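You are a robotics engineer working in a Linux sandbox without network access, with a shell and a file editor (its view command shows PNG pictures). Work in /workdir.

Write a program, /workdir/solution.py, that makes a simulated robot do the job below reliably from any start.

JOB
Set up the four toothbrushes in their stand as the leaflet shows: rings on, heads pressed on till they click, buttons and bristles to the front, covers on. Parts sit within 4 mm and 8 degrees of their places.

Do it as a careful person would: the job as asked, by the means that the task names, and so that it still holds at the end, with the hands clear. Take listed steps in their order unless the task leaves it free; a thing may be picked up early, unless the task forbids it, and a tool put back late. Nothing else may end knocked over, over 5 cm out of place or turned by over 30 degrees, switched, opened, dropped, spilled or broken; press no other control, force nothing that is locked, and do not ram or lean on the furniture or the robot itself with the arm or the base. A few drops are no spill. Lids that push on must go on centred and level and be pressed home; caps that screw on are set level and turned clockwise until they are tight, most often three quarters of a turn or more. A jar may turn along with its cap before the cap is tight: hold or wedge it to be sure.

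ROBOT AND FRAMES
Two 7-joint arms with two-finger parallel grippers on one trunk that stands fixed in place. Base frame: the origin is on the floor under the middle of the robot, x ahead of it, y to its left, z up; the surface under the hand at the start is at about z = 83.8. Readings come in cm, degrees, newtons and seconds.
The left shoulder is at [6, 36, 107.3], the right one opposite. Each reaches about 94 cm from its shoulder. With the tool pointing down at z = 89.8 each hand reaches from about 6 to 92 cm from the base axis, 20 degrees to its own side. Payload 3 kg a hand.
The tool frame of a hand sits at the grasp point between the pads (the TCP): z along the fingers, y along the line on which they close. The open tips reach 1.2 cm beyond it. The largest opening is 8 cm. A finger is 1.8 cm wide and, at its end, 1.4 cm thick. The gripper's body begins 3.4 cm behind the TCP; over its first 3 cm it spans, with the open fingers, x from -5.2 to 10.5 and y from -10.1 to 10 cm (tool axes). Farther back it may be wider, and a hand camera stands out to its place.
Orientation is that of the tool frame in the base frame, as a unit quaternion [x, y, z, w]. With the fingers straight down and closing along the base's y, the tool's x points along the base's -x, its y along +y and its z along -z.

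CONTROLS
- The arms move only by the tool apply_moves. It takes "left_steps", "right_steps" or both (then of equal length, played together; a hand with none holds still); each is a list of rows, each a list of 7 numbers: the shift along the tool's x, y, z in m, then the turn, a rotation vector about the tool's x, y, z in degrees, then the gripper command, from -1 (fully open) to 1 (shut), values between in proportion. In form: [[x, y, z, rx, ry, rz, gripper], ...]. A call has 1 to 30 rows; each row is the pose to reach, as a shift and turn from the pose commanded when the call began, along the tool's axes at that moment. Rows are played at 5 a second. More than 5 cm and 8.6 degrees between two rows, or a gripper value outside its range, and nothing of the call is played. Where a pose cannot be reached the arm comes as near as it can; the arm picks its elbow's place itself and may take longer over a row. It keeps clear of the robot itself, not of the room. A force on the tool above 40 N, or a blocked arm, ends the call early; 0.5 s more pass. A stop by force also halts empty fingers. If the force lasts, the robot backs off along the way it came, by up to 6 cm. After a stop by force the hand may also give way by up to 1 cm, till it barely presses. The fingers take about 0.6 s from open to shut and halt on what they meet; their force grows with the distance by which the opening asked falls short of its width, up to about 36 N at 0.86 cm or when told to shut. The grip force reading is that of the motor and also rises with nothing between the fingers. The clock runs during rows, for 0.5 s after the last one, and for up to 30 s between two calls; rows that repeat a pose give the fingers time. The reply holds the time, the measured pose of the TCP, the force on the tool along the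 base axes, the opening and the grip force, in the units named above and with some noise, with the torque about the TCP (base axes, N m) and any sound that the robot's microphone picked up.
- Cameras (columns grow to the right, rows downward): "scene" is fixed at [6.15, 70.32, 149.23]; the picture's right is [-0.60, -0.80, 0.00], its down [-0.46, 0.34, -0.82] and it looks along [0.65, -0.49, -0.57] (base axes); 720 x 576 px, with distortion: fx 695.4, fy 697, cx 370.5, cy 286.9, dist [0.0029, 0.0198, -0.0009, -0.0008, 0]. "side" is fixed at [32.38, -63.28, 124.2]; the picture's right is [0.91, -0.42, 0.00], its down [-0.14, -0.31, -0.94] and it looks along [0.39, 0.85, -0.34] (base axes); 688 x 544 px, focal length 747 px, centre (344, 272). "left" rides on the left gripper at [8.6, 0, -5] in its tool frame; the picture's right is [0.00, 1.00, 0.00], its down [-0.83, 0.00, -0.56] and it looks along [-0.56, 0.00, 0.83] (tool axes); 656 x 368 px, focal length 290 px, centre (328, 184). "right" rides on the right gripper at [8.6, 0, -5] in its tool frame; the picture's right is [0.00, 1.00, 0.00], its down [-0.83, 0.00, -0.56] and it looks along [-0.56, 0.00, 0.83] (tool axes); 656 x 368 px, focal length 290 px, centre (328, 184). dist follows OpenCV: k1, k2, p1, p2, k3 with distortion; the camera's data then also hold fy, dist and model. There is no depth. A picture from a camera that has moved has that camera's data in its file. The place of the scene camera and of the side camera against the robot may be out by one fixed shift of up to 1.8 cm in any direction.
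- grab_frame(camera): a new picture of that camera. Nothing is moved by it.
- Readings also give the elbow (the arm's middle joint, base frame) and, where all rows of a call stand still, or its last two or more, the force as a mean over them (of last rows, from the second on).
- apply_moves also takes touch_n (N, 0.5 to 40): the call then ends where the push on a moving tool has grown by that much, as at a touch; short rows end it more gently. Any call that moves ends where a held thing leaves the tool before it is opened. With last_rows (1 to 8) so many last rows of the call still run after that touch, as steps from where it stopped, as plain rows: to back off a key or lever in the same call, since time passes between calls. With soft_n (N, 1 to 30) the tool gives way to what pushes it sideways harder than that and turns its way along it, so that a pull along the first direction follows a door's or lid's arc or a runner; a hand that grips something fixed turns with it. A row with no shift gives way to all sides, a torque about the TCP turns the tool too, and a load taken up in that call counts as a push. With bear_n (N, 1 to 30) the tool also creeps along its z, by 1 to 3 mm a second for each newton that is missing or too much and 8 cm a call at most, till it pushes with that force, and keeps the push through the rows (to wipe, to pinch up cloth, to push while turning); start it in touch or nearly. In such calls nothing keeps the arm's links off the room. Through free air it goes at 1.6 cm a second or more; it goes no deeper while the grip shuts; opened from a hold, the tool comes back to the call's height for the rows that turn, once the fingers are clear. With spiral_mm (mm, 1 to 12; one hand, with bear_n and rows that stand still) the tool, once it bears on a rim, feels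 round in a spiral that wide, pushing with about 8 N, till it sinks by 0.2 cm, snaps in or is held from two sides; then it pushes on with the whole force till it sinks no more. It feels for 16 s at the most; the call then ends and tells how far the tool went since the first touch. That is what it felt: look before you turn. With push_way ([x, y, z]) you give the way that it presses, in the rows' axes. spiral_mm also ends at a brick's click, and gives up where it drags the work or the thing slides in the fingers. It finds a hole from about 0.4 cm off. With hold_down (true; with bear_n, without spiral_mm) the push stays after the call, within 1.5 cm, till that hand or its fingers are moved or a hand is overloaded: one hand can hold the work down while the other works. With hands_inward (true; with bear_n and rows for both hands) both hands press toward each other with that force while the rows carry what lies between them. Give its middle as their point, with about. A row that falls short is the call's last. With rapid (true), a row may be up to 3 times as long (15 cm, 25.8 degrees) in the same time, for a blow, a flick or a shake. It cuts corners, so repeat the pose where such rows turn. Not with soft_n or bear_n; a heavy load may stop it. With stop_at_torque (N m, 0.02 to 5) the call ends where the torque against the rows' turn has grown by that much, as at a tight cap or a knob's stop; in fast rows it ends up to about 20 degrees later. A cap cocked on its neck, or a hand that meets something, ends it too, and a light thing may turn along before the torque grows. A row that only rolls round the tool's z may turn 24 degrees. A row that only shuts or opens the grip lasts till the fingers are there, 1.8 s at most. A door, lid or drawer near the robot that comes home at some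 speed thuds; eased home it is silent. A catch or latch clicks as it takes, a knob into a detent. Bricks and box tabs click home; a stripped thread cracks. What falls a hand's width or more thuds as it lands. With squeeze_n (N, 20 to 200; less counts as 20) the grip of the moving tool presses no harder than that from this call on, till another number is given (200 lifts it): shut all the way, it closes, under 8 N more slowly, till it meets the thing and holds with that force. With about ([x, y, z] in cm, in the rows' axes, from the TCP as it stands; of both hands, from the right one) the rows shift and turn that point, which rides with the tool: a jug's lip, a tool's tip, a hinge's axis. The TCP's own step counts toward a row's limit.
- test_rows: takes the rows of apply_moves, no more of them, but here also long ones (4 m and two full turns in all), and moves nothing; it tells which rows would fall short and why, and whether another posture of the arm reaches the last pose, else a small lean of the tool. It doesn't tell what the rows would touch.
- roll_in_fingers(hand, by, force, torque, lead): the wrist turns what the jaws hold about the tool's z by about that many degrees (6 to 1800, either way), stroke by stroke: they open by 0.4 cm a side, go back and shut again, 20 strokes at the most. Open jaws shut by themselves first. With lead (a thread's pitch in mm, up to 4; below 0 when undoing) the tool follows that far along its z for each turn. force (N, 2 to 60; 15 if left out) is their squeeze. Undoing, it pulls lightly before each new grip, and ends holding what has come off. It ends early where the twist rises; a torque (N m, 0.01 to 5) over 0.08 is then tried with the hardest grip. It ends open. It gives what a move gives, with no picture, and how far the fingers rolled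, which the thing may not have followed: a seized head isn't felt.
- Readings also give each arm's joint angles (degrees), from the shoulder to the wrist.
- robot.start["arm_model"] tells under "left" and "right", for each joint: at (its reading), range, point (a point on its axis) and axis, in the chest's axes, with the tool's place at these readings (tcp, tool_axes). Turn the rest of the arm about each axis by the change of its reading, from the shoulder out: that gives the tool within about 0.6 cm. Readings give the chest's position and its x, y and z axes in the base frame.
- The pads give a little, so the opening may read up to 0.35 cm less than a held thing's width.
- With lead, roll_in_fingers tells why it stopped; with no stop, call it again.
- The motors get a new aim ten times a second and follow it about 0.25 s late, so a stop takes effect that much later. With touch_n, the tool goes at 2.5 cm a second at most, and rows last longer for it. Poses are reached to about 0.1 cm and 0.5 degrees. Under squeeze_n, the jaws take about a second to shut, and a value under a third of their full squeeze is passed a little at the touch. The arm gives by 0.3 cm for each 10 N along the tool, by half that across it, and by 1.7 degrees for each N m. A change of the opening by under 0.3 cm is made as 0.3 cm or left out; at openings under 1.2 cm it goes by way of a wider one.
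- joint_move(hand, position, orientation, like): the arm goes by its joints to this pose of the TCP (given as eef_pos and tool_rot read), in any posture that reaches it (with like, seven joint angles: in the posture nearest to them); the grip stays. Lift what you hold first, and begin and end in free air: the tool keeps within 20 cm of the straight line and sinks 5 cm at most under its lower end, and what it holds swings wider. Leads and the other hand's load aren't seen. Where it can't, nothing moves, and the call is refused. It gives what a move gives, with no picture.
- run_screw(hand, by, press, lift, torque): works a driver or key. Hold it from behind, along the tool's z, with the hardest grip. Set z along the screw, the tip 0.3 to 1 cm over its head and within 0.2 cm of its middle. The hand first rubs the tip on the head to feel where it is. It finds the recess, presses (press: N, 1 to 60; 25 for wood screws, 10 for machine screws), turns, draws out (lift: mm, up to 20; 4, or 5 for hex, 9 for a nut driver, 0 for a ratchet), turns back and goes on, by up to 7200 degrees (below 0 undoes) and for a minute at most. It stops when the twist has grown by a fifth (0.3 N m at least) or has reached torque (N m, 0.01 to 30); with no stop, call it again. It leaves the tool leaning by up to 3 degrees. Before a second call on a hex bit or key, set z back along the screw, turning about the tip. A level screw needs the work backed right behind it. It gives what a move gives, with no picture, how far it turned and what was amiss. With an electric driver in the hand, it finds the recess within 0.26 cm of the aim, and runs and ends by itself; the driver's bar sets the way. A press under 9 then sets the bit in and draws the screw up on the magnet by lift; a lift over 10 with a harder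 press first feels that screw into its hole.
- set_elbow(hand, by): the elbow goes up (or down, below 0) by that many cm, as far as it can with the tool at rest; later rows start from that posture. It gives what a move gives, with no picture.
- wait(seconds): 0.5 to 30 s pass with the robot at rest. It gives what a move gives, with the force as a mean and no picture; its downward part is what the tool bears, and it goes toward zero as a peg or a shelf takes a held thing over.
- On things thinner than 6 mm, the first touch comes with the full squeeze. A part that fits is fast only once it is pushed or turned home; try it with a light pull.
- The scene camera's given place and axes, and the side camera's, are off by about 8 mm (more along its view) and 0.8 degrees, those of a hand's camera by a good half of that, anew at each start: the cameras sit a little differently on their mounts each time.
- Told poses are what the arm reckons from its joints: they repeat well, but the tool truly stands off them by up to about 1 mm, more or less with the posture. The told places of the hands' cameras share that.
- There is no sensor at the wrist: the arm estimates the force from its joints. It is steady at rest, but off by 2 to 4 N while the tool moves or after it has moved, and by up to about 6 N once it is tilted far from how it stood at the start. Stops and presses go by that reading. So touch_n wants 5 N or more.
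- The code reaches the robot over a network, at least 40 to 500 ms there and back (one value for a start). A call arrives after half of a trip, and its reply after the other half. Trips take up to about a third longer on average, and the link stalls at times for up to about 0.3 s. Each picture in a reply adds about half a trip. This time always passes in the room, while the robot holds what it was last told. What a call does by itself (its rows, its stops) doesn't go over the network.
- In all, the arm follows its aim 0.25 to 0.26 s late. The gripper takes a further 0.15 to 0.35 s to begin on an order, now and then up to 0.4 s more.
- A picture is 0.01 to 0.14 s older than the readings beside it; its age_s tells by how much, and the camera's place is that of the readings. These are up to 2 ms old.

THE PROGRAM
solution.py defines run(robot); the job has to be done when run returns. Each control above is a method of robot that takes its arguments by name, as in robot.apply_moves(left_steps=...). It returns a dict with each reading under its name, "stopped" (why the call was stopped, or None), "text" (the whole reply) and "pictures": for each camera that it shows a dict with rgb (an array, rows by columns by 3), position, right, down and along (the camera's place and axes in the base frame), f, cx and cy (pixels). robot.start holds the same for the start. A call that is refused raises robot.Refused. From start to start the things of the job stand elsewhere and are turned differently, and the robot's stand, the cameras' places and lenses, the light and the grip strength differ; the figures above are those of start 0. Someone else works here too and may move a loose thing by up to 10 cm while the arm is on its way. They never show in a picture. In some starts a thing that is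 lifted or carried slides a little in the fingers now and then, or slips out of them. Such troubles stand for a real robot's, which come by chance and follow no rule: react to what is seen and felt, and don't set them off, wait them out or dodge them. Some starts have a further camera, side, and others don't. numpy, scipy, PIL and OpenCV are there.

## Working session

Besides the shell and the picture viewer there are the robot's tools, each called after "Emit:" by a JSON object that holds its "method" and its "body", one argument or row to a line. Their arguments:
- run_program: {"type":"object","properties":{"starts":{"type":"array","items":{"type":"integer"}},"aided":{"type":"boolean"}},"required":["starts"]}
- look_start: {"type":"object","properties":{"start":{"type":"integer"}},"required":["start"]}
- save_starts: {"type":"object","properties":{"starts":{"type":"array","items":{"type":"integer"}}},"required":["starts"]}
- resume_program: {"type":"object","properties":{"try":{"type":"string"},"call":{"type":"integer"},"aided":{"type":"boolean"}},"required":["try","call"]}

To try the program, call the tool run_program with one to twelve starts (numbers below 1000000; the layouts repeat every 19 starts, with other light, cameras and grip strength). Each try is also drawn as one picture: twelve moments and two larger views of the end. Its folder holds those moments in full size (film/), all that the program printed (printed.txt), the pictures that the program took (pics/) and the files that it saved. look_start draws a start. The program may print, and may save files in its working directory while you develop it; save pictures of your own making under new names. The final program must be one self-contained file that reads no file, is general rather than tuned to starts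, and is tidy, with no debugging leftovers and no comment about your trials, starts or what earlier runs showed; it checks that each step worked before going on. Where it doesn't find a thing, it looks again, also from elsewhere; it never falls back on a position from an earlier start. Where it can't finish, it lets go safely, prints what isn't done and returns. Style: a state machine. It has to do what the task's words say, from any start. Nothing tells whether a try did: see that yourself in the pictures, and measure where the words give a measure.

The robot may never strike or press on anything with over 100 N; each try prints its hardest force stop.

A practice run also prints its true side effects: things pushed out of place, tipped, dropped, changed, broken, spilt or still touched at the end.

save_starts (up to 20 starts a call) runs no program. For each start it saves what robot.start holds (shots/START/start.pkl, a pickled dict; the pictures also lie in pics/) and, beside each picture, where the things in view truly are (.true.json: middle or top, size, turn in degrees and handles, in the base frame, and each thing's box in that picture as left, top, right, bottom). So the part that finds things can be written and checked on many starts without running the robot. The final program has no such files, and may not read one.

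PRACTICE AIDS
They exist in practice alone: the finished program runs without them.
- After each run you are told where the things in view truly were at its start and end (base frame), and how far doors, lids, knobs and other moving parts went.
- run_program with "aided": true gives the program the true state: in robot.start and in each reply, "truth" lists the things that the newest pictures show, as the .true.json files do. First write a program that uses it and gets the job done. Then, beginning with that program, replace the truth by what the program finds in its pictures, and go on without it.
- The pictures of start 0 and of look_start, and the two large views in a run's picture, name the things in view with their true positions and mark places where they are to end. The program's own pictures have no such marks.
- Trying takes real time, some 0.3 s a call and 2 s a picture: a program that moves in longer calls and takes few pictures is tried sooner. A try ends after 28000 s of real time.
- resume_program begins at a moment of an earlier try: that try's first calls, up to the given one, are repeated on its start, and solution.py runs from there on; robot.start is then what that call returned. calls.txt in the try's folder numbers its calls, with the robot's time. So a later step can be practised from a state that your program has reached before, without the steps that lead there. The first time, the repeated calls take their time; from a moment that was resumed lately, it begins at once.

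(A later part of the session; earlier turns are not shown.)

```bash
cd /workdir; cat src/00_head.py src/30_arm.py
```

```text
"""Sets up four electric toothbrushes in their stand: handles, rings, heads, covers.

Lengths are in cm and angles in degrees. Poses are 4 x 4 matrices. The frame of a part has
its origin in the middle of its foot, z up its axis and x towards its front.
"""
import collections
import dataclasses
import functools
import itertools
import math

import cv2
import numpy as np
from scipy.optimize import least_squares, linear_sum_assignment
from scipy.sparse import coo_matrix, csgraph
from scipy.spatial import ConvexHull, KDTree
from scipy.spatial.transform import Rotation

UP = np.array([0.0, 0.0, 1.0])


# --------------------------------------------------------------------------- poses

def pose(position=(0, 0, 0), rotation=None):
    result = np.eye(4)
    result[:3, 3] = position
    if rotation is not None:
        result[:3, :3] = rotation
    return result


def turn(vector):
    return Rotation.from_rotvec(vector, degrees=True).as_matrix()


def turn_vector(rotation):
    return Rotation.from_matrix(rotation[:3, :3]).as_rotvec(degrees=True)


def upright(position, yaw=0.0):
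    return pose(position, turn(UP * yaw))


def inverse(frame):
    return pose(-frame[:3, :3].T @ frame[:3, 3], frame[:3, :3].T)


def apply(frame, points):
    return np.asarray(points, float) @ frame[:3, :3].T + frame[:3, 3]


def shifted(frame, by):
    return pose(frame[:3, 3] + by, frame[:3, :3])


def raised(frame, by):
    return shifted(frame, UP * by)


def spun(frame, angle):
    """The pose turned about the upright line through its origin."""
    return pose(frame[:3, 3], turn(UP * angle) @ frame[:3, :3])


def norm(vector):
    return np.linalg.norm(vector, axis=-1)


def wrap(angle, period=360.0):
    return (angle + period / 2) % period - period / 2


def bearing(vector):
    return math.degrees(math.atan2(vector[1], vector[0]))


def heading(angle):
    return np.array([math.cos(math.radians(angle)), math.sin(math.radians(angle)), 0.0])


def yaw_of(frame):
    return bearing(frame[:3, 0])


def fallen(frame):
    return frame[2, 2] < 0.75


def levelled(frame, height=0.0):
    """The upright pose that has the same yaw, and the same point at this height up its axis."""
    return upright(apply(frame, (0, 0, height)) - UP * height, yaw_of(frame))


def apart(first, second):
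    """Distance and angle between two poses."""
    return norm(first[:3, 3] - second[:3, 3]), norm(turn_vector(inverse(first) @ second))


def tool_pose(position, azimuth, pitch=0.0):
    """Fingers down, raised by `pitch` towards `azimuth`; the hand's camera is behind them."""
    along = heading(azimuth) * math.sin(math.radians(pitch)) - UP * math.cos(math.radians(pitch))
    closing = heading(azimuth + 90)
    return pose(position, np.column_stack([np.cross(closing, along), closing, along]))


def ramp(value, low, high):
    return np.clip((value - low) / (high - low), 0.0, 1.0)



# --------------------------------------------------------------------------- arms

class Setback(Exception):
    """A step didn't go as planned."""


UPPER_ARM, ELBOW_OFFSET, FOREARM, WRIST_OFFSET, HAND_LENGTH = 32.66, 8.25, 39.28, 8.8, 21.04
LONGEST_STRETCH = 71.5
MIDDLE_ROLL, ROLL_PLAY = -45.0, 152.0


class Posture:
    """How an arm stands, elbow up, with its tool at a pose.

    With a `lean` below 0 the upper arm leans back, and the shoulder may swing round to its stop.
    With an `excess` above 0 the arm is at or beyond one of its limits.
    """

    def __init__(self, shoulder, tool):
        along = tool[:3, 2]
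        self.flange = tool[:3, 3] - HAND_LENGTH * along
        forearm = self.flange - shoulder
        for _ in range(3):
            outward = forearm - (forearm @ along) * along
            outward /= norm(outward)
            self.wrist = self.flange - WRIST_OFFSET * outward
            self.stretch = norm(self.wrist - shoulder)
            line = (self.wrist - shoulder) / self.stretch
            above = UP - line[2] * line
            run = min(UPPER_ARM, (UPPER_ARM ** 2 - FOREARM ** 2 + self.stretch ** 2) / (2 * self.stretch))
            self.elbow = shoulder + run * line + math.sqrt(UPPER_ARM ** 2 - run ** 2) * above / norm(above)
            forearm = (self.wrist - self.elbow) / norm(self.wrist - self.elbow)
        self.across = np.cross(outward, along)
        self.lean = (self.elbow - shoulder) @ heading(bearing(line)) - ELBOW_OFFSET
        roll = np.sign(shoulder[1]) * math.degrees(math.atan2(-outward @ tool[:3, 1], -outward @ tool[:3, 0]))
        self.roll = wrap(roll - MIDDLE_ROLL) + MIDDLE_ROLL
        self.bend = math.degrees(math.acos(forearm @ along))
        self.excess = max(self.stretch - LONGEST_STRETCH, 30 - self.stretch,
                          max(abs(self.roll - MIDDLE_ROLL) - ROLL_PLAY, 14 - self.bend, self.bend - 148) / 10)
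        self.possible = self.excess < 0

    def distance(self, points):
        """Least distance of the points from the forearm and the wrist."""
        least = np.inf
        for start, end in ((self.elbow, self.wrist + 7 * self.across), (self.elbow, self.wrist - 7 * self.across),
                           (self.wrist, self.flange)):
            share = np.clip((points - start) @ (end - start) / norm(end - start) ** 2, 0, 1)
            least = min(least, norm(points - start - share[:, None] * (end - start)).min(initial=np.inf) - 6.0)
        return least


def between(first, second, share):
    swing = turn_vector(second @ inverse(first))
    return pose(first[:3, 3] + share * (second[:3, 3] - first[:3, 3]), turn(share * swing) @ first[:3, :3])


def paced(path, step):
    """Poses a row apart along a path, `step` apart at the most, easing off at both its ends."""
    ends = np.cumsum([0, *(max(distance / step, angle / 7.5, 0.05) for distance, angle in map(apart, path, path[1:]))])
    shares = np.linspace(0, 1, math.ceil(1.5 * ends[-1]) + 1)[1:]
    marks = np.interp((3 - 2 * shares) * shares ** 2 * ends[-1], ends, range(len(path)))
    legs = np.minimum(marks.astype(int), len(path) - 2)
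    return [between(path[leg], path[leg + 1], mark - leg) for leg, mark in zip(legs, marks)]


class Arm:
    """One arm, with its latest readings and its camera."""

    def __init__(self, robot, side, readings):
        self.robot = robot
        self.side = side
        self.readings = readings
        self.sign = 1 if side == "left" else -1
        self.shoulder = np.array(readings["chest position"]) + [6.0, 36.0 * self.sign, 0.0]
        self.camera = Camera()
        self.calibrated = False
        self.first_joints = list(readings[side + "_joint angles"])
        self.grip = 1 - self.gap / 4
        self.load = None
        self.in_hand = None

    @property
    def tool(self):
        rotation = Rotation.from_quat(self.readings[self.side + "_tool_rot"])
        return pose(self.readings[self.side + "_eef_pos"], rotation.as_matrix())

    @property
    def gap(self):
        return min(8.0, max(0.0, self.readings[self.side + "_finger_gap"]))

    @property
    def span(self):
        """The opening that the fingers have or are about to take."""
        return self.gap if self.load else 4 * (1 - self.grip)

    def rows(self, poses):
        steps = [inverse(self.tool) @ each for each in poses]
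        return {self.side + "_steps": [[*map(float, step[:3, 3] / 100), *map(float, turn_vector(step)), self.grip]
                                       for step in steps]}

    def play(self, poses, **options):
        """Plays one row for each pose. Returns why the call stopped early, if it did."""
        reply = self.robot.apply_moves(**self.rows(poses), **options)
        self.readings.update(reply, heard=reply.get("heard", ""))
        if self.load and self.gap < 0.2:
            lost, self.load = self.load, None
            raise Setback(f"the {lost} slipped out of the fingers")
        if self.load and "left the tool" in (reply["stopped"] or ""):
            raise Setback(f"the {self.load} slid in the fingers")
        return reply["stopped"]

    def follow(self, path):
        """Goes through the poses of a path: slowly with a load, else briskly from corner to corner."""
        if self.load:
            poses = paced([self.tool, *path], 1.1 if self.load.kind == "handle" else 1.8)
        else:
            poses = [each for leg in zip([self.tool, *path], path) for each in paced(leg, 3.5)]
        poses.append(poses[-1])
        for first in range(0, len(poses), 29):
            part = poses[first:first + 29]
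            stopped = self.play([between(self.tool, part[0], 0.5), *part] if first else part)
            if stopped or apart(self.tool, part[-1])[0] > 2:
                raise Setback(f"the {self.side} arm didn't get through: {stopped}")
        if any(np.greater(apart(self.tool, path[-1]), (0.12, 0.8))):
            self.play([path[-1]] * 2)

    def twisted(self):
        """Whether the elbow has wandered far from its usual place."""
        return norm(Posture(self.shoulder, self.tool).elbow - self.readings[self.side + "_elbow"]) > 12

    def untwist(self, goal):
        """Goes through free air to a pose, into the posture that the arm had at first."""
        self.readings.update(self.robot.joint_move(
            hand=self.side, position=goal[:3, 3].tolist(),
            orientation=Rotation.from_matrix(goal[:3, :3]).as_quat().tolist(), like=self.first_joints))

    def feel_towards(self, goal, force, step=0.35):
        """Goes slowly to a pose. Returns whether it met something on the way."""
        count = int(np.clip(apart(self.tool, goal)[0] / step, 2, 28))
        poses = [between(self.tool, goal, min(1, i / count)) for i in range(1, count + 2)]
        return bool(self.play(poses, touch_n=force))

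    def lower_to(self, goal, force, slack):
        """Feels its way down to a pose. Returns whether it got within `slack` of it.

        The force reading is unsteady, so a first stop on the way is tried again a little harder.
        """
        for push in (force, force + 3):
            self.feel_towards(goal, push)
            if self.tool[2, 3] < goal[2, 3] + slack:
                return True
        return False

    def feel_round(self):
        """Bears down on a rim and feels round in a spiral for the way in."""
        self.play([self.tool] * 3, bear_n=10, spiral_mm=5, push_way=[float(share) for share in -self.tool[2, :3]])

    def press_towards(self, goal, force):
        """Presses down towards a pose that lies beyond a stop, then takes the push off. Returns what was heard."""
        stopped = self.feel_towards(goal, force, step=0.15)
        heard = self.readings["heard"]
        if not stopped:  # the next rows count from the pose that was asked for, not from where the tool got
            self.play([raised(self.tool, self.tool[2, 3] - goal[2, 3] - 0.15)] * 2)
        return heard

    def aim_opening(self, gap):
        """Sets the opening that the fingers take during the next move."""
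        self.grip = 1 - gap / 4

    def open_to(self, gap):
        self.aim_opening(gap)
        self.load = None
        self.play([self.tool] * 3)

    def shut(self):
        self.grip = 1.0
        self.play([self.tool] * 3)

    def held_body(self):
        return (self.load.shape, self.tool @ self.in_hand) if self.load else None

    def look(self):
        picture = self.robot.grab_frame(camera=self.side)["pictures"][self.side]
        return View(picture, self.camera, self.tool, self.gap, self.held_body())
```

```bash
cd /workdir; cat src/40_room.py
```

```text
# --------------------------------------------------------------------------- the room

KINDS = ("handle", "ring", "head", "cover")
SLOTS = range(len(HOLE_PLACES))
ROW_DISTANCE = 9.0
# kind in a tray's back row: radius and height of what it stands on, and of the peg in front of it
POSTS = {"handle": ((1.8, 2.0), (0.75, 1.2)), "head": ((0.25, 2.2), (0.95, 0.5))}


class Thing:
    """The stand or a part. `slot` is the number of the hole at which a part has been fitted.

    A cover is `in_doubt` while it isn't known which of its faces is the open one.
    """

    def __init__(self, kind, colour, frame, slot=None):
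        self.kind = kind
        self.colour = colour
        self.shape = shape_of(kind, colour)
        self.frame = frame
        self.slot = slot
        self.in_doubt = False

    def __str__(self):
        return f"{self.colour} {self.kind}" if self.kind in ("handle", "ring") else self.kind

    @property
    def body(self):
        return self.shape, self.frame

    @property
    def place(self):
        return apply(self.frame, self.shape.core)


class Room:
    """What is known of the counter and the things on it. A part in a hand isn't among `parts`."""

    def __init__(self):
        self.ground = Ground()
        self.backdrop = None
        self.stand = None
        self.parts = []
        self.posts = []
        self.colours = {"handle": HANDLE_COLOURS, "ring": RING_COLOURS,
                        "head": ("bristle",) * 4, "cover": ("blue",) * 4}

    def things(self):
        return [self.stand, *self.parts] if self.stand else list(self.parts)

    def bodies(self, *without):
        return [thing.body for thing in self.things() if thing not in without]

    def neighbours(self, thing):
        """The bodies that may hide a part of a thing."""
        return [other.body for other in self.things()
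                if other is not thing and norm((other.place - thing.place)[:2]) < 16]

    def fitted(self, kind, slot):
        return next((part for part in self.parts if part.kind == kind and part.slot == slot), None)

    def loose(self, kind):
        return [part for part in self.parts if part.kind == kind and part.slot is None]

    def base(self, kind, slot):
        """The thing on which a part sits when it is fitted."""
        return self.stand if kind == "handle" else self.fitted("head" if kind == "cover" else "handle", slot)

    def seat(self, kind, slot):
        base = self.base(kind, slot).frame
        if kind == "handle":
            return base @ pose((0, HOLE_PLACES[slot], HOLE_FLOOR))
        if kind == "ring":
            return base @ pose((0, 0, SHOULDER))
        to_front = wrap(yaw_of(self.stand.frame) - yaw_of(base))
        return base @ upright((0, 0, COLLAR) if kind == "head" else COVER_SEAT, to_front / 2)

    def open_steps(self):
        """(kind, slot) of all that is still to be fitted, in the leaflet's order."""
        return [(kind, slot) for kind in KINDS for slot in SLOTS if not self.fitted(kind, slot)]

    def shift_thing(self, thing, seen):
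        """Takes a thing, with what is fitted to it, over the place where it was seen."""
        frame = levelled(seen, thing.shape.corners[:, 2].max())
        frame[2, 3] = thing.frame[2, 3]
        change, thing.frame = frame @ inverse(thing.frame), frame
        for part in self.parts:
            if part.slot is not None and self.base(part.kind, part.slot) is thing:
                self.shift_thing(part, change @ part.frame)

    def askew(self, part):
        return wrap(yaw_of(part.frame) - yaw_of(self.stand.frame))

    def askew_brush(self, slot):
        """How far a brush is turned from the front, taking its button and its bristles together."""
        return np.mean([self.askew(part) for kind in ("handle", "head") if (part := self.fitted(kind, slot))])

    def take_off(self, parts):
        """Forgets fitted parts, and what was fitted to them."""
        self.parts = [part for part in self.parts if part not in parts]
        orphans = [part for part in self.parts if part.slot is not None and not self.base(part.kind, part.slot)]
        if orphans:
            self.take_off(orphans)

    def note_posts(self):
        """The trays' sockets and pegs hardly show; they lie in rows with the parts."""
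        for kind, (under, ahead) in POSTS.items():
            feet = [part.frame[:3, 3] for part in self.loose(kind)
                    if part.frame[2, 3] > self.ground.height + 0.4 and not fallen(part.frame)]
            if len(feet) >= 3:
                row = np.median([bearing(b - a) % 180 for a, b in itertools.combinations(feet, 2)])
                self.posts = [post for post in self.posts if post[0] not in (post_shape(*under), post_shape(*ahead))]
                self.posts += [(post_shape(*under), pose(foot)) for foot in feet]
                self.posts += [(post_shape(*ahead), pose(foot + ROW_DISTANCE * heading(row + 90))) for foot in feet]


class Obstacles:
    """All that a hand has to keep clear of, less the things `without` and the posts under them."""

    def __init__(self, room, *without):
        self.room = room
        posts = [(shape, frame) for shape, frame in room.posts
                 if all(norm((frame - thing.frame)[:3, 3]) > 0.8 for thing in without)]
        clouds = [apply(frame, shape.cloud) for shape, frame in room.bodies(*without) + posts]
        self.points = np.vstack(clouds + [np.zeros((0, 3))])
        self.top = self.points[:, 2].max(initial=room.ground.height)

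    def from_walls(self, points):
        """Distances of the points from the leaflet and what stands beside and behind it."""
        if self.room.backdrop is None:
            return np.full(len(points), np.inf)
        (normal, offset), counter = self.room.backdrop, self.room.ground.height
        heights = np.where(points[:, 2] < counter + 12, np.minimum(points[:, 2], counter + 6), points[:, 2])
        return points[:, :2] @ normal[:2] + heights * normal[2] + offset

    def from_arm(self, arm, tool, gap):
        """Least distance from an arm with its tool at a pose."""
        posture, hand, ground = Posture(arm.shoulder, tool), gripper_shape(round(gap, 1)), self.room.ground
        near, corners = self.points[norm(self.points - apply(tool, (0, 0, -5))) < 15], apply(tool, hand.corners)
        return min(hand.distance(apply(inverse(tool), near)), posture.distance(self.points[::12]) - 1,
                   self.from_walls(corners).min() - 1, ground.under(corners, 0.4) + 0.35,
                   ground.under(apply(tool, HAND_CORNERS), 2.5) - 0.4)

    def from_load(self, shape, frame):
        near = self.points[norm(self.points - apply(frame, shape.middle)) < 10]
        corners = apply(frame, shape.corners)
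        return min(shape.distance(apply(inverse(frame), near)), self.from_walls(corners).min(),
                   self.room.ground.under(corners, 1.0) + 0.2)

    def in_passing(self, arm, tool):
        """The room that an arm would have with its tool at this pose. Its load may pass closer to things."""
        least = self.from_arm(arm, tool, arm.span)
        return min(least, 2 * self.from_load(arm.load.shape, tool @ arm.in_hand)) if arm.load else least


# --------------------------------------------------------------------------- routes

CLEARANCE = 1.3


def stations(first, second):
    """Poses from one to the other, near enough together to check the way by them."""
    distance, angle = apart(first, second)
    return [between(first, second, share) for share in np.linspace(0, 1, int(distance / 1.2 + angle / 6) + 2)]


def cheapest_way(costs, first, last):
    """The numbers of the cells along the cheapest way over a map of costs."""
    number = np.arange(costs.size).reshape(costs.shape)
    links = ((number[:-1], number[1:], 1.0), (number[:, :-1], number[:, 1:], 1.0),
             (number[:-1, :-1], number[1:, 1:], 1.41), (number[:-1, 1:], number[1:, :-1], 1.41))
    heres, theres, lengths = np.hstack([[a.ravel(), b.ravel(), np.full(a.size, length)] for a, b, length in links])
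    heres, theres = heres.astype(int), theres.astype(int)
    graph = coo_matrix((lengths * (costs.flat[heres] + costs.flat[theres]), (heres, theres)), (costs.size,) * 2)
    onward = csgraph.dijkstra(graph, directed=False, indices=last, return_predecessors=True)[1]
    way = [first]
    while way[-1] != last:
        way.append(onward[way[-1]])
    return way


class Route:
    """Finds poses by which a hand gets to `goal`."""

    def __init__(self, room, arm, goal):
        self.room = room
        self.arm = arm
        self.start, self.goal = arm.tool, goal
        self.obstacles = Obstacles(room)
        self.excess = max(0.0, *(Posture(arm.shoulder, end).excess + 0.3 for end in (self.start, goal)))
        first, last = (min(CLEARANCE, self.obstacles.in_passing(arm, end)) for end in (self.start, goal))
        self.ends = [(self.start[:3, 3], min(0.7 * first, first) - 0.1), (goal[:3, 3], max(0.7 * last, -0.4) - 0.1)]
        self.whole_turns = min((0, -1, 1), key=self.roll_needed)

    def on_way(self, share, whole_turns):
        """A pose between start and goal. With a whole turn added the wrist goes the long way round."""
        return spun(between(self.start, self.goal, share), 360 * whole_turns * share)

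    def roll_needed(self, whole_turns):
        postures = [Posture(self.arm.shoulder, self.on_way(share, whole_turns)) for share in np.linspace(0, 1, 25)]
        return round(max(ROLL_PLAY, *(abs(posture.roll - MIDDLE_ROLL) for posture in postures)))

    def find(self):
        """The poses, or None if there is no way."""
        if Posture(self.arm.shoulder, self.goal).excess > 0.3:
            return None
        if apart(self.start, self.goal)[0] < 3 and self.passable([self.goal], 0.6):
            return [self.goal]
        low = [self.low_way()] if self.arm.load else []
        for ways, share in ((low, 0.55), (self.high_ways(), 0.85), (low, 0.3), (self.high_ways(), 0.3)):
            for path in ways:
                if self.passable(path, share):
                    return path
        return None

    def shortfall(self, tool, share=1.0):
        """How much is lacking at a pose of a share of the clearance. Less is asked near ends that have less."""
        asked = min(CLEARANCE, *(slack + 0.2 * norm(tool[:3, 3] - end) for end, slack in self.ends))
        return min(asked, share * asked) - self.obstacles.in_passing(self.arm, tool)

    def passable(self, path, share):
        poses = [tool for first, second in zip([self.start, *path], path) for tool in stations(first, second)[1:]]
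        return all(Posture(self.arm.shoulder, tool).excess < self.excess and self.shortfall(tool, share) < 0
                   for tool in np.random.default_rng(0).permutation(poses))

    def high_ways(self):
        """Up, across and down. An empty hand crosses over everything."""
        arm, backs = self.arm, (0, 4.5, -4.5, 9, 14)
        lowest = max(self.start[2, 3], self.goal[2, 3], 0 if arm.load else self.obstacles.top + 3.5)
        tools = {share: self.on_way(share, self.whole_turns) for share in np.linspace(0, 1, 4 if self.whole_turns else 2)}
        ways = itertools.product((0, 0.8, 2, 5, 9, 13, 17), backs, backs)
        for rise, *backs in sorted(ways, key=lambda way: way[0] + 0.4 * norm(way[1:])):
            yield [*(shifted(tool, (-np.interp(share, (0, 1), backs), 0, lowest + rise - tool[2, 3]))
                     for share, tool in tools.items()), self.goal]

    def lane(self):
        """Points, seen from above, along a way over free ground and away from the counter's edge."""
        grid, ground, points = level_grid(1.0), self.room.ground, self.obstacles.points
        cells, size = grid.reshape(-1, 2), self.arm.load.shape.corners.max(0)
        ends = np.array([self.start[:2, 3], self.goal[:2, 3]])
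        reach = norm(cells - self.arm.shoulder[:2]) - norm(ends - self.arm.shoulder[:2]).max()
        walls = self.obstacles.from_walls(np.column_stack([cells, np.full(len(cells), ground.height)]))
        costs = (1 + 3 * ramp(cells[:, 0] - ground.edge, size[2] + 5, 0) + 20 * ramp(walls, 8, 4) + 20 * ramp(reach, 0, 3)
                 + 5 * ramp(KDTree(points[:, :2]).query(cells)[0], size[1] + 2.2, size[1] + 0.6)
                 + 8 * ramp(KDTree(points[points[:, 2] > ground.height + 5, :2]).query(cells)[0], 4.5, 2.0))
        way = cells[cheapest_way(costs.reshape(grid.shape[:2]), *norm(cells - ends[:, None]).argmin(1))]
        way = np.vstack([ends[0], way[1:-1], ends[1]])
        for _ in range(3):
            way[1:-1] = (way[:-2] + 2 * way[1:-1] + way[2:]) / 4
        return way

    def low_way(self):
        """Along the lane and as low as there is room, so that a load that slips has not far to fall."""
        lane = self.lane()
        run = np.cumsum([0, *norm(np.diff(lane, axis=0))])
        length = max(run[-1], abs(apart(self.start, self.goal)[1] - 360 * abs(self.whole_turns)) / 5, 2.0)
        shares, poses = np.linspace(0, 1, math.ceil(length) + 1), []
        for share in shares:
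            tool = self.on_way(share, self.whole_turns)
            if 0 < share < 1:
                tool[:2, 3] = [np.interp(share * run[-1], run, column) for column in lane.T]
                tool[2, 3] -= self.room.ground.under(apply(tool @ self.arm.in_hand, self.arm.load.shape.corners), 1.0)
                while (lacking := self.shortfall(tool)) > 0.02 and tool[2, 3] < self.obstacles.top + 18:
                    tool[2, 3] += max(lacking / 2, 0.1)
            poses.append(tool)
        lows = np.array([tool[2, 3] for tool in poses])
        heights = (lows - 2.0 * np.maximum(np.abs(shares[:, None] - shares) * length - 1.05, 0)).max(1)
        return [*(raised(tool, height - tool[2, 3]) for tool, height in zip(poses, heights)), self.goal]


# --------------------------------------------------------------------------- choosing a grasp

@dataclasses.dataclass(frozen=True)
class Grip:
    """How a kind of part is held and fitted."""

    heights: tuple  # of the tool over the part's foot, at a pitch of 0, 15, and 30 or more
    width: float  # the opening on the part
    opening: float  # the opening before it is taken
    release: float  # the opening after it is let go
    lift: float  # how far it has to rise to come free of its tray
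    entry: float  # how far above its seat it comes free
    beyond: float  # how far past its seat the hand aims when it lowers it
    slack: float  # how far short of its seat it may stop without being pressed
    hover: float  # how far above the grasp the hand looks at it
    sides: tuple = (180,)  # bearings of the hand in its frame; 180 has the camera before its front
    spins: tuple = (0,)  # turns that leave it the same
    aside: float = 0.0  # how far before its seat it is looked at
    waist: float = 0.0  # where on its axis it is taken when it has fallen over
    girth: float = 0.0  # how thick it is near there
    swings: tuple = (90,)  # how far it may be tipped to come to stand

    def grasp(self, side, pitch):
        """The tool's pose in the part's frame."""
        return tool_pose((0, 0, np.interp(abs(pitch), (0, 15, 30), self.heights)), side, pitch)


GRIPS = {
    "handle": Grip((11.75, 11.94, 12.04), width=2.45, opening=4.4, release=3.4, lift=2.7, hover=6.0,
                   entry=STAND_HEIGHT - HOLE_FLOOR, beyond=0.4, slack=0.4,
                   sides=range(0, 360, 15), aside=1.2, waist=10.4, girth=2.7),
    "ring": Grip((1.3, 1.49, 1.59), width=2.43, opening=3.8, release=3.4, lift=1.9, hover=4.5,
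                 entry=SHAFT_TIP - SHOULDER, beyond=0.05, slack=0.45, spins=range(0, 360, 15)),
    # A head's neck has eight sides. The fingers take it by two flats, where it can't turn.
    "head": Grip((4.6, 4.6, 4.6), width=0.7, opening=3.4, release=3.0, lift=2.9, hover=5.7,
                 entry=SHAFT_TIP - COLLAR, beyond=0.0, slack=1.7, sides=tuple(np.arange(22.5, 360, 45)), 
                 waist=4.5, girth=1.4),
    "cover": Grip((2.2, 2.39, 2.49), width=2.23, opening=3.8, release=3.1, lift=1.5, hover=4.5,
                  entry=2.25, beyond=0.05, slack=0.6, spins=(0, 90, 180, 270), 
                  waist=COVER_HEIGHT / 2, girth=2.5, swings=(74, 62)),
}
PITCHES = (0, 10, 20, 25, 30, 35, -10, -20)
TIPPING_PITCHES = (26, 22, 18, 12, 5, -30, -36, -42, -47)
SHIFTING_PITCHES = (0, 12, 25, -12, -25)
RELAY_COST = 8.0


def footing(kind, frame):
    """The upright frame in which the grasp of a part is given. A fallen part's has x towards its foot."""
    if not fallen(frame):
        return frame
    towards = frame[:3, 0] if frame[2, 2] < -0.75 else -frame[:3, 2]
    return upright(apply(frame, (0, 0, GRIPS[kind].waist)), bearing(towards))


@dataclasses.dataclass
class Move:
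    """Taking a part with one arm to the pose `target`: its seat at `slot`, or the counter if `relay`."""

    arm: Arm
    part: Thing
    grasp: np.ndarray
    target: np.ndarray
    way: tuple
    cost: float
    slot: int = 0
    relay: bool = False
    twists: int = 0
    wider: float = 0.0  # how much more than usual the fingers open
    oblique: float = 0.0  # how far they turn a fallen part as they close

    @property
    def grip(self):
        return GRIPS[self.part.kind]

    @property
    def step(self):
        return self.part.kind, self.slot

    def at_part(self, above):
        return raised(footing(self.part.kind, self.part.frame) @ self.grasp, above)

    def taken(self):
        """The part's pose once the fingers have closed on it."""
        base = footing(self.part.kind, self.part.frame)
        return spun(base, self.oblique) @ inverse(base) @ self.part.frame

    def at_target(self, above):
        """The tool's pose with the held part this far above its target."""
        return raised(self.target, above) @ inverse(self.arm.in_hand)

    def over_target(self):
        return self.at_target(0.8 + self.grip.entry * (not self.relay))

    def before_target(self):
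        """Where the held part doesn't hide its seat, and shows against something else."""
        tool = self.over_target()
        return shifted(tool, heading(bearing(tool[:3, 1]) + 90) * self.grip.aside * (not self.relay))


def strain(arm, tool, hover):
    """What it costs an arm to have its tool at a pose and above it; infinite if it can't."""
    low, high = Posture(arm.shoulder, tool), Posture(arm.shoulder, raised(tool, hover))
    if max(low.excess, high.excess, low.stretch + 0.6 - LONGEST_STRETCH, high.stretch + 0.2 - LONGEST_STRETCH,
           25 - low.bend) > 0:
        return np.inf
    return (3 * ramp(high.stretch, 64, LONGEST_STRETCH) ** 2 + 5 * ramp(high.lean, 3, -3)
            + abs(low.roll) / 200 + 2 * ramp(abs(low.roll - MIDDLE_ROLL), ROLL_PLAY - 20, ROLL_PLAY))


class Planner:
    """Finds the easiest way to get a part from one pose to another. It shuns ways that have failed."""

    def __init__(self, room, arms, failed):
        self.room = room
        self.arms = arms
        self.failed = failed
        self.known = {}

    def options(self, grip, frame, arm, side, pitch):
        """(cost, spin, tool pose) of the ways in which an arm reaches a part at this pose with this grasp."""
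        key = (grip, frame.tobytes(), arm.side, side, pitch)
            tools = [(spin, frame @ grip.grasp(side + spin, pitch)) for spin in grip.spins]
            self.known[key] = self.ranked(arm, grip, tools)

    @staticmethod
    def ranked(arm, grip, tools):
        options = [(strain(arm, tool, grip.hover), spin, tool) for spin, tool in tools]
        return sorted((option for option in options if option[0] < np.inf), key=lambda option: option[0])

    @staticmethod
    def first_clear(options, obstacles, arm, grip, gap):
        """Cost and spin of the cheapest option with room for the hand; little room adds to the cost."""
        best = (np.inf, None)
        for cost, spin, tool in options:
            if cost < best[0]:
                room = min(obstacles.from_arm(arm, raised(tool, rise), gap) for rise in (0, 1.2, 2.5, grip.hover))
                if room > 0.12:
                    best = min(best, (cost + 1.5 * ramp(room, 0.8, 0.0), spin))
        return best

    def direct(self, part, start, end):
        """The easiest move from the pose `start` to the pose `end` with one grasp, or None."""
        grip, obstacles, ways = GRIPS[part.kind], Obstacles(self.room, part), []
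        for arm, side, pitch in itertools.product(self.arms, grip.sides, PITCHES):
            taking = self.options(grip, start, arm, side, pitch)
            putting = self.options(grip, end, arm, side, pitch) if taking else []
            if putting:
                way = (str(part), arm.side, side, pitch)
                cost = abs(pitch) / 20 + (pitch < 0) / 2 + 2 * (pitch > 30) + 3 * ramp(abs(wrap(side - 180)), 0, 60)
                cost += 3 * self.failed.count(way)
                ways.append((cost + taking[0][0] + putting[0][0], cost, arm, way, taking, putting))
        best = None
        for least, cost, arm, way, taking, putting in sorted(ways, key=lambda each: each[0]):
            if best and least >= best.cost:
                break
            take_cost, take_spin = self.first_clear(taking, obstacles, arm, grip, grip.opening)
            put_cost, put_spin = self.first_clear(putting, obstacles, arm, grip, grip.release)
            cost += take_cost + put_cost
            if cost < (best.cost if best else np.inf):
                side, pitch = way[2:]
                best = Move(arm, part, grip.grasp(side + take_spin, pitch), spun(end, put_spin - take_spin), way, cost)
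        return best

    def free_spots(self, part, near, count=16):
        """(cost, point) of places with room round them: near a point, but not near the counter's edge."""
        ground, obstacles, spots = self.room.ground, Obstacles(self.room, part), []
        cells = level_grid(1.0).reshape(-1, 2)
        points = np.column_stack([cells, ground.level(cells)])
        flat = ground.level(cells[:, None] + circle(2.2, count=8)[:, :2]) == points[:, 2:]
        usable = flat.all(1) & ((ground.bare[cell_of(cells)] > 2) | (points[:, 2] > ground.height))
        usable &= (KDTree(obstacles.points[:, :2]).query(cells)[0] > 3.2) & (obstacles.from_walls(points) > 5)
        risks = 4 * ramp(cells[:, 0] - ground.edge, part.shape.corners[:, 2].max() + 3, 2)
        for index in sorted(np.flatnonzero(usable), key=lambda index: risks[index] + norm(points[index] - near) / 5):
            if len(spots) < count and all(norm(points[index] - spot) > 3.5 for _, spot in spots):
                spots.append((risks[index], points[index]))
        return spots

    def middle(self, point):
        """The place on the counter half way from a point to where both arms reach well."""
        ahead = np.mean([arm.shoulder for arm in self.arms], axis=0) + [60, 0, 0]
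        return np.append((point + ahead)[:2] / 2, self.room.ground.height)

    def by_relay(self, part, seat):
        """A move that stands the part where a second one can take it to its seat, or None."""
        best, yaws = None, (180,) if part.kind == "ring" else range(90, 271, 30)
        for risk, point in self.free_spots(part, self.middle(seat[:3, 3])):
            for yaw in yaws:
                spot = upright(point, yaw)
                second = self.direct(part, spot, seat)
                first = second and self.direct(part, part.frame, spot)
                if first and (best is None or first.cost + second.cost + risk < best.cost):
                    best = dataclasses.replace(first, cost=first.cost + second.cost + risk, relay=True)
            if best and best.cost < 9:
                break
        return best

    def fallen_grasps(self, part, frame, sides, pitches):
        """Moves, so far without a target, that take a part which lies at this pose."""
        grip, obstacles, base = GRIPS[part.kind], Obstacles(self.room, part), footing(part.kind, frame)
        short = self.room.ground.level(base[:3, 3]) + FINGER_TIP + 0.42 - base[2, 3]
        for arm, side, pitch in itertools.product(self.arms, sides, pitches):
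            oblique = wrap(side, 90 if part.kind == "cover" else 180)
            slant = math.radians(abs(oblique))
            opening = max(grip.opening, (grip.girth + 1.2) / math.cos(slant) + 1.8 * math.tan(slant))
            depth = max(0.95 * (part.kind == "cover"), short / math.cos(math.radians(pitch)))
            grasp = tool_pose((0, 0, 0), side + 180 * (pitch < 0), pitch) @ pose((0, 0, -depth))
            options = self.ranked(arm, grip, [(0, base @ grasp)] * (opening < 8))
            cost, way = self.first_clear(options, obstacles, arm, grip, opening)[0], (str(part), arm.side, side, pitch)
            if cost < np.inf:
                yield Move(arm, part, grasp, None, way, cost + abs(oblique) / 10 + 3 * self.failed.count(way),
                           relay=True, wider=opening - grip.opening, oblique=oblique)

    def stand_up(self, part, frame):
        """A move that tips a part up from this pose onto a free spot, or None. One that is upside down takes two."""
        grip, obstacles, best = GRIPS[part.kind], Obstacles(self.room, part), None
        moves = list(self.fallen_grasps(part, frame, grip.spins if frame[2, 2] < -0.75 else (0,), TIPPING_PITCHES))
        spots = self.free_spots(part, frame[:3, 3]) if moves else []
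        for move, swing in itertools.product(sorted(moves, key=lambda move: move.cost), grip.swings):
            in_hand, pitch = inverse(footing(part.kind, frame) @ move.grasp) @ frame, move.way[3]
            tipped = tool_pose((0, 0, 0), 0, pitch - np.sign(pitch) * swing) @ in_hand
            tipped = levelled(tipped) if swing == 90 else tipped
            tipped[:3, 3] -= [*apply(tipped, part.shape.middle)[:2], apply(tipped, part.shape.corners)[:, 2].min()]
            for risk, point in spots:
                least = move.cost + risk + norm(point - frame[:3, 3]) / 10 + (90 - swing) / 10
                if best is None or least < best.cost:
                    tools = [(yaw, upright(point, yaw) @ tipped @ inverse(in_hand)) for yaw in range(0, 360, 20)]
                    more, yaw = self.first_clear(self.ranked(move.arm, grip, tools), obstacles, move.arm, grip,
                                                 grip.opening)
                    if least + more < (best.cost if best else np.inf):
                        best = dataclasses.replace(move, target=upright(point, yaw) @ tipped, cost=least + more)
        return best

    def shift(self, part):
        """A move that takes a fallen part, as it lies, to where it can be tipped up. Or None."""
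        grip, obstacles, ground = GRIPS[part.kind], Obstacles(self.room, part), self.room.ground
        moves = sorted(self.fallen_grasps(part, part.frame, range(0, 360, 15), SHIFTING_PITCHES),
                       key=lambda move: move.cost)
        lying = inverse(footing(part.kind, part.frame)) @ part.frame
        for (_, point), yaw in itertools.product(self.free_spots(part, self.middle(part.place)), range(0, 360, 30)):
            target = upright(point, yaw) @ lying
            corners = apply(target, part.shape.corners)
            target[2, 3] -= ground.under(corners, 0)
            if (np.ptp(ground.level(corners, 1.0)) > 0 or corners[:, 0].min() < ground.edge + 3
                    or obstacles.from_load(part.shape, raised(target, 2)) < 1):
                continue
            for move in moves[:12]:
                options = self.ranked(move.arm, grip, [(0, target @ inverse(move.taken()) @ move.at_part(0))])
                if self.first_clear(options, obstacles, move.arm, grip, grip.opening)[0] < np.inf:
                    if self.stand_up(part, target):
                        return dataclasses.replace(move, target=target)
                    break
        return None

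    def next_move(self, kind, slots):
        """Shares the loose parts out among the slots and gives the hardest of the moves, or None."""
        parts, moves = self.room.loose(kind), {}
        costs = np.full((len(parts), len(slots)), 1000.0)
        for (row, part), (column, slot) in itertools.product(enumerate(parts), enumerate(slots)):
            if part.colour == self.room.colours[kind][slot]:
                move = None if fallen(part.frame) else self.direct(part, part.frame, self.room.seat(kind, slot))
                costs[row, column] = move.cost if move else 2 * RELAY_COST
                moves[row, column] = move
        pairs = [pair for pair in zip(*linear_sum_assignment(costs)) if pair in moves]
        for row, column in sorted(pairs, key=lambda pair: -costs[pair]):
            part, seat = parts[row], self.room.seat(kind, slots[column])
            if fallen(part.frame):
                move = self.stand_up(part, part.frame) or self.shift(part)
            else:
                move = moves[row, column] or self.by_relay(part, seat)
            if move:
                return dataclasses.replace(move, slot=slots[column])
        return None

    def onward(self, move, to_seat):
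        """How a move goes on with the part as it is held now: to its seat or to the counter. Or None."""
        arm, grip, obstacles = move.arm, move.grip, Obstacles(self.room)
        spots = self.free_spots(move.part, (arm.tool @ arm.in_hand)[:3, 3])
        ends = itertools.chain([(self.room.seat(*move.step), grip.spins, False)] * to_seat,
                               ((pose(point), range(0, 360, 15), True) for _, point in spots))
        for end, spins, relay in ends:
            options = self.ranked(arm, grip, [(spin, spun(end, spin) @ inverse(arm.in_hand)) for spin in spins])
            spin = self.first_clear(options, obstacles, arm, grip, grip.release)[1]
            if spin is not None:
                return dataclasses.replace(move, target=spun(end, spin), relay=relay)
        return None
```

```bash
cd /workdir; cat src/45_stock.py; sed -n 1,200p src/50_job.py
```

```text
# --------------------------------------------------------------------------- keeping track

LEAST_SUPPORT = 0.3


def find_stand_again(room, views):
    """Looks for the stand, which may have been moved with what is in it. Returns whether it shows."""
    guesses, riders = [], []
    if room.stand:
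        guesses.append(room.stand.frame)
        riders = [(part.shape, inverse(room.stand.frame) @ part.frame) for part in room.parts if part.slot is not None]
    feet = [(HOLE_PLACES[part.slot], frame) for part in room.parts if part.kind == "handle" and part.slot is not None
            for frame in find_standing("handle", part.colour, 1, views, room.ground, [])]
    for (y, frame), (other_y, other) in itertools.combinations_with_replacement(feet, 2):
        yaw = yaw_of(frame) if y == other_y else bearing((other - frame)[:3, 3] / (other_y - y)) - 90
        guesses.append(upright([*frame[:2, 3], room.ground.height], yaw) @ pose((0, -y, 0)))
    frame = find_stand(views, room.ground.height, guesses, lambda guess: [(shape, guess @ on) for shape, on in riders])
    if frame is None:
        return False
    if room.stand:
        room.shift_thing(room.stand, frame)
    else:
        room.stand = Thing("stand", "white", upright([*frame[:2, 3], room.ground.height], yaw_of(frame)))
        for kind, names, table in zip(KINDS, (HANDLE_COLOURS, RING_COLOURS), read_labels(frame, views)):
            order = linear_sum_assignment(-table - 0.3 * np.eye(len(SLOTS)))[1]
            room.colours[kind] = tuple(names[index] for index in order)
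    return True


def lacking(room):
    """How many parts of each kind and colour are not accounted for."""
    wanted = collections.Counter((kind, colour) for kind in KINDS for colour in room.colours[kind])
    return wanted - collections.Counter((part.kind, part.colour) for part in room.parts)


def take_stock(room, views):
    """Finds the stand and the loose parts afresh. Returns the names of what doesn't show."""
    room.ground.map_out(views)
    known, at_first = room.loose("cover"), room.stand is None
    room.parts = [part for part in room.parts if part.slot is not None]
    missing = [] if find_stand_again(room, views) else ["stand"]
    for find, kinds in ((find_standing, KINDS), (find_lying, ("handle", "head"))):
        for (kind, colour), count in lacking(room).items():
            if kind in kinds:
                frames = find(kind, colour, count, views, room.ground, room.bodies())
                room.parts += [Thing(kind, colour, frame) for frame in frames]
    for cover in [] if at_first else room.loose("cover"):
        same = next((old for old in known if norm((old.place - cover.place)[:2]) < 0.8), None)
        cover.in_doubt = same is None or same.in_doubt
        if same and fallen(same.frame) and not same.in_doubt:
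            cover.frame = same.frame
    room.note_posts()
    return missing + [str(Thing(kind, colour, None)) for kind, colour in lacking(room).elements()]


def borne_out(found, thing):
    return min(found.support, found.support_of(thing.shape.pieces[0].colour)) > LEAST_SUPPORT


def yaw_doubt(thing, frame, view, usual):
    """A standing handle's turn shows only from the side that has the button, a ring's not at all."""
    aside = abs(bearing(apply(inverse(frame), view.eye))) > 55 and not fallen(frame)
    return 0.2 if thing.kind == "ring" or thing.kind == "handle" and aside else usual


def sight_loose(room, part, view):
    """The pose of a loose part from close by; None if it isn't there."""
    give = (0.15, 1.5) if fallen(part.frame) else ()
    others, doubt_at = room.neighbours(part), resting(part.shape, 0.5, yaw_doubt(part, part.frame, view, 8), *give)
    found = fit(part.shape, part.frame, [view], doubt_at(part.frame), others, reach=0.5)
    if found.support < (0.55 if part.kind == "handle" else 0.7):
        yaws = (0,) if fallen(part.frame) or part.kind == "handle" else LOOKS[part.kind][2]
        again = locate(part.shape, turned_round(part.shape, part.frame, yaws), [view], others, doubt_at)
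        found = max(found, again, key=lambda each: each.support)
    return found.frame if borne_out(found, part) else None


def sight_cover(room, cover, views):
    """The pose of a cover that may lie on any of its six faces."""
    shape, middle, fits = cover.shape, pose(cover.shape.middle), []
    for rotation in (np.eye(3), turn((180, 0, 0)), *(turn(UP * yaw) @ turn((0, 90, 0)) for yaw in range(0, 360, 90))):
        guess = cover.frame @ middle @ pose(rotation=rotation) @ inverse(middle)
        guess = raised(guess, -room.ground.under(apply(guess, shape.corners), 0))
        found = fit(shape, guess, views, resting(shape, 0.3, 8, 0.1, 1)(guess), room.neighbours(cover))
        found.score = (found.borne_out - np.where(found.colours == "mouth", 0.45, 0.6)).sum()
        fits.append(found)
    return max(fits, key=lambda found: found.score).frame


def sight_fitted(room, thing, view, loose=1.0):
    """The fit of the stand or of a part in it, which is within about `loose` times the usual doubt."""
    if thing.kind == "stand":
        doubt = resting(thing.shape, 0.3 * loose, 2 * loose, lift=0.08, lean=0.1)
    else:
        yaw = yaw_doubt(thing, thing.frame, view, 5 * loose)
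        doubt = resting(thing.shape, 0.25 * loose, yaw, lift=0.08 * loose, lean=0.5 * loose)
    return fit(thing.shape, thing.frame, [view], doubt(thing.frame), room.neighbours(thing), reach=0.45 * loose)


def in_place(room, part, view):
    """Whether a fitted part shows at its seat. A cover speaks for the head that it hides."""
    shown = part.kind == "head" and room.fitted("cover", part.slot) or part
    return borne_out(sight_fitted(room, shown, view, loose=1.4), shown)


def seek_front(part, view):
    """The pose of a part turned to where its button or bristles show best, or else out of sight."""
    frames = np.array([spun(part.frame, angle) for angle in range(0, 360, 4)])
    return frames[agreement(part.shape, frames, [view]).argmax()]


def sight_held(room, arm, view, slid=False):
    """The fit of the part in a hand. If it has `slid`, it may hang far lower and askew."""
    view = View(view.picture, view.camera, view.tool, view.gap)
    shape, frame = arm.held_body()
    about = tool_pose(view.tool[:3, 3], bearing(view.tool[:3, 1]) - 90)
    flat_sided = arm.load.kind in ("head", "cover") and not slid
    doubt = Doubt(about, (0.06, 0.06, 0.07), (0.8, 1.0, 0.2 if flat_sided else yaw_doubt(arm.load, frame, view, 3)))
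    found = fit(shape, frame, [view], doubt, room.bodies(), reach=0.3)
    if slid or found.support < 0.5:
        spare = shape.corners[:, 2].max() - inverse(arm.in_hand)[2, 3] + FINGER_TIP
        guesses = [frame @ pose((0, 0, -drop)) for drop in np.arange(0, spare, 0.5)]
        loosely = Doubt(about, (0.3, 0.06, 0.3), (2.0, 3.0, 4 * doubt.sizes[5]))
        rough = locate(shape, guesses, [view], room.bodies(), lambda guess: loosely)
        again = fit(shape, rough.frame, [view], doubt, room.bodies(), reach=0.3)
        if again.support > found.support + 0.12:
            return again
    return found


# --------------------------------------------------------------------------- the job

SAFE_HEIGHT = 25.0
PARKING = (61.0, 52.0, 27.0)
# For each round of looking and each hand: x, y, azimuth and pitch of its viewpoints.
VIEWPOINTS = (
    {"left": ((63, 62, -20, 0), (64, 52, 10, 0), (66, 42, -45, 0), (67, 30, 0, -25), (66, 18, 45, 0), (66, 8, 0, 15)),
     "right": ((63, -40, 20, 0), (64, -30, -10, 0), (66, -20, 45, 0), (66, -14, 0, -22), (66, -4, -45, 0),
               (66, 2, 0, 15))},
    {"left": ((68, 66, 0, 12), (70, 52, 30, 5), (60, 40, 0, -15), (72, 32, -30, 8), (72, 20, 25, 8), (62, 10, -20, -10)),
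     "right": ((68, -44, 0, 12), (70, -32, -30, 5), (60, -22, 0, -15), (72, -14, 30, 8), (68, -2, -25, 10),
               (60, 2, 20, -10))},
)
MOST_SETBACKS = 30
MOST_TRIES = 6


class Job:
    """The state machine. Each state is a method that returns the next state, or None at the end.

    survey, inspect > choose > approach > grasp > carry > align > insert (> press) or put_down > let_go
    > verify (> twist > verify) > choose ... > inspect. A Setback in any of them leads to recover.
    """

    def __init__(self, robot):
        readings = dict(robot.start)
        self.robot = robot
        self.arms = [Arm(robot, side, readings) for side in ("left", "right")]
        self.room = Room()
        self.move = None
        self.way_out = None
        self.surveyed = False
        self.inspected = True
        self.setbacks = 0
        self.tries = collections.Counter()
        self.failed_ways = []
        self.flaws = {}

    def run(self):
        state = self.choose
        while state and self.setbacks <= MOST_SETBACKS + MOST_TRIES:
            try:
                state = state()
            except (Setback, self.robot.Refused) as setback:
                print(f"Setback: {setback}.")
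                self.setbacks += 1
                self.surveyed = self.inspected = False
                if self.move:
                    self.tries[self.move.step] += 1
                    self.failed_ways.append(self.move.way)
                state = self.recover
        self.finish()

    # ---- getting about

    def travel(self, arm, goal):
        path = Route(self.room, arm, goal).find()
        if path is None:
            raise Setback(f"there is no clear way for the {arm.side} hand")
        arm.follow(path)

    def park(self, arm):
        goal = tool_pose([PARKING[0], PARKING[1] * arm.sign, self.room.ground.height + PARKING[2]], 0, -12)
        if arm.twisted() and arm.tool[2, 3] > Obstacles(self.room).top + 3:
            arm.untwist(pose([PARKING[0] - 5, arm.tool[1, 3] / 2 + goal[1, 3] / 2, goal[2, 3] + 4], goal[:3, :3]))
        if apart(arm.tool, goal)[0] > 2:
            self.travel(arm, goal)
        if arm.twisted():
            arm.untwist(goal)

    def make_way_for(self, arm):
        for other in self.arms:
            if other is not arm or arm.twisted():
                self.park(other)

    def withdraw(self):
        """Lifts the working hand from between things, if that is where it is."""
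        way_out, self.way_out = self.way_out, None
        if way_out is not None:
            self.move.arm.follow([way_out])

    def lift_clear(self, arm, least):
        """Lifts a hand straight up, by `least` and then till it has room, as far as the arm reaches."""
        obstacles, goal = Obstacles(self.room), arm.tool
        for rise in np.arange(0.4, 9, 0.4):
            done = rise > least and obstacles.in_passing(arm, goal) > CLEARANCE
            if done or not Posture(arm.shoulder, raised(arm.tool, rise)).possible:
                break
            goal = raised(arm.tool, rise)
        arm.follow([goal])

    def look_from(self, arm, tools):
        """Views from those of the poses that the hand can get to."""
        self.make_way_for(arm)
        arm.aim_opening(8)
        for tool in tools:
            path = Route(self.room, arm, tool).find()
            if path:
                arm.follow(path)
                yield arm.look()

    def front_views(self):
        """Views of the whole stand from before it, each from another side."""
        stand, choices = self.room.stand.frame, []
        for arm, aside, distance in itertools.product(self.arms, (0, -25, 25, -50, 50), (8, 12)):
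            azimuth = yaw_of(stand) + 180 + aside
            tool = tool_pose(stand[:3, 3] + UP * (SAFE_HEIGHT + 1) - distance * heading(azimuth), azimuth, 22)
            choices.append((strain(arm, tool, 0) + abs(aside) / 25 - distance / 8, aside, arm, tool))
        used = set()
        for cost, aside, arm, tool in sorted(choices, key=lambda choice: choice[0]):
            if cost < np.inf and aside not in used:
                used.add(aside)
                yield from self.look_from(arm, [tool])

    def corner_views(self, cover):
        """Close views of a cover from each of its corners that a hand can get to."""
        obstacles, last = Obstacles(self.room), None
        for corner in range(45, 360, 90):
            choices = [(np.inf, None, None)]
            for arm, pitch, distance in itertools.product(self.arms, (10, -5, -20), (5, 9, 14, 20)):
                tool = tool_pose(cover.place, yaw_of(cover.frame) + corner, pitch) @ pose((0, 0, -distance))
                if obstacles.from_arm(arm, tool, 8) > 1:
                    choices.append((strain(arm, tool, 0) + distance / 2 - pitch / 10 - 2 * (arm is last), arm, tool))
            cost, last, tool = min(choices, key=lambda choice: choice[0])
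            if cost < np.inf:
                yield from self.look_from(last, [tool])

    # ---- states: looking and planning

    def survey(self):
        """Finds the stand and all loose parts; the first time it also calibrates the cameras."""
        room, views, missing = self.room, [], []
        for viewpoints in VIEWPOINTS:
            for arm in self.arms:
                views += self.look_from(arm, [tool_pose((x, y, room.ground.height + SAFE_HEIGHT), azimuth, pitch)
                                              for x, y, azimuth, pitch in viewpoints[arm.side]])
                if not arm.calibrated:
                    points = calibrate([view for view in views if view.camera is arm.camera])
                    if points is not None:
                        arm.calibrated = True
                        room.ground.add_points(points)
            missing = take_stock(room, views)
            if not missing and all(arm.calibrated for arm in self.arms):
                break
        if "stand" in missing:
            raise Setback("the stand doesn't show")
        if missing:
            print("Not found so far:", ", ".join(missing))
        if room.backdrop is None:
            farthest = max(thing.place[0] for thing in room.things())
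            room.backdrop = find_backdrop(triangulate(views), room.ground.height, farthest)
        self.surveyed = True
        return self.choose if self.inspected else self.inspect

    def inspect(self):
        """Makes sure that all that has been fitted is still in its place."""
        room = self.room
        unseen = [part for part in room.parts if part.slot is not None]
        for view in itertools.islice(self.front_views(), 3 if unseen else 0):
            found = sight_fitted(room, room.stand, view, loose=2)
            if found.support < LEAST_SUPPORT:
                raise Setback("the stand is no longer where it was")
            room.shift_thing(room.stand, found.frame)
            unseen = [part for part in unseen if not in_place(room, part, view)]
            if not unseen:
                break
        if unseen:
            unseen = [part for part in unseen if part.kind != "head" or not room.fitted("cover", part.slot)]
            room.take_off(unseen)
            raise Setback(f"not in place: {', '.join(map(str, unseen))}")
        self.inspected = True
        return self.choose

    def examine(self):
        """Finds out which way up the covers lie that have strayed."""
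        for cover in self.room.loose("cover"):
            if cover.in_doubt:
                cover.in_doubt = False
                cover.frame = sight_cover(self.room, cover, list(self.corner_views(cover)))
        return self.choose

    def choose(self):
        begun, self.move = self.move and self.move.relay and self.move.step, None
        if self.setbacks > MOST_SETBACKS:
            return None
        if not self.surveyed:
            return self.survey
        hopeless = {slot for (_, slot), count in self.tries.items() if count >= MOST_TRIES}
        steps = [(kind, slot) for kind, slot in self.room.open_steps() if slot not in hopeless]
        if not steps:
            return None if self.inspected else self.inspect
        kind = steps[0][0]
        if any(part.in_doubt for part in self.room.loose(kind)):
            return self.examine
        slots = [begun[1]] if begun in steps else [slot for each, slot in steps if each == kind]
        self.move = Planner(self.room, self.arms, self.failed_ways).next_move(kind, slots)
        if self.move is None:
            self.tries.update({(kind, slot): MOST_TRIES / 2 for slot in slots})
```

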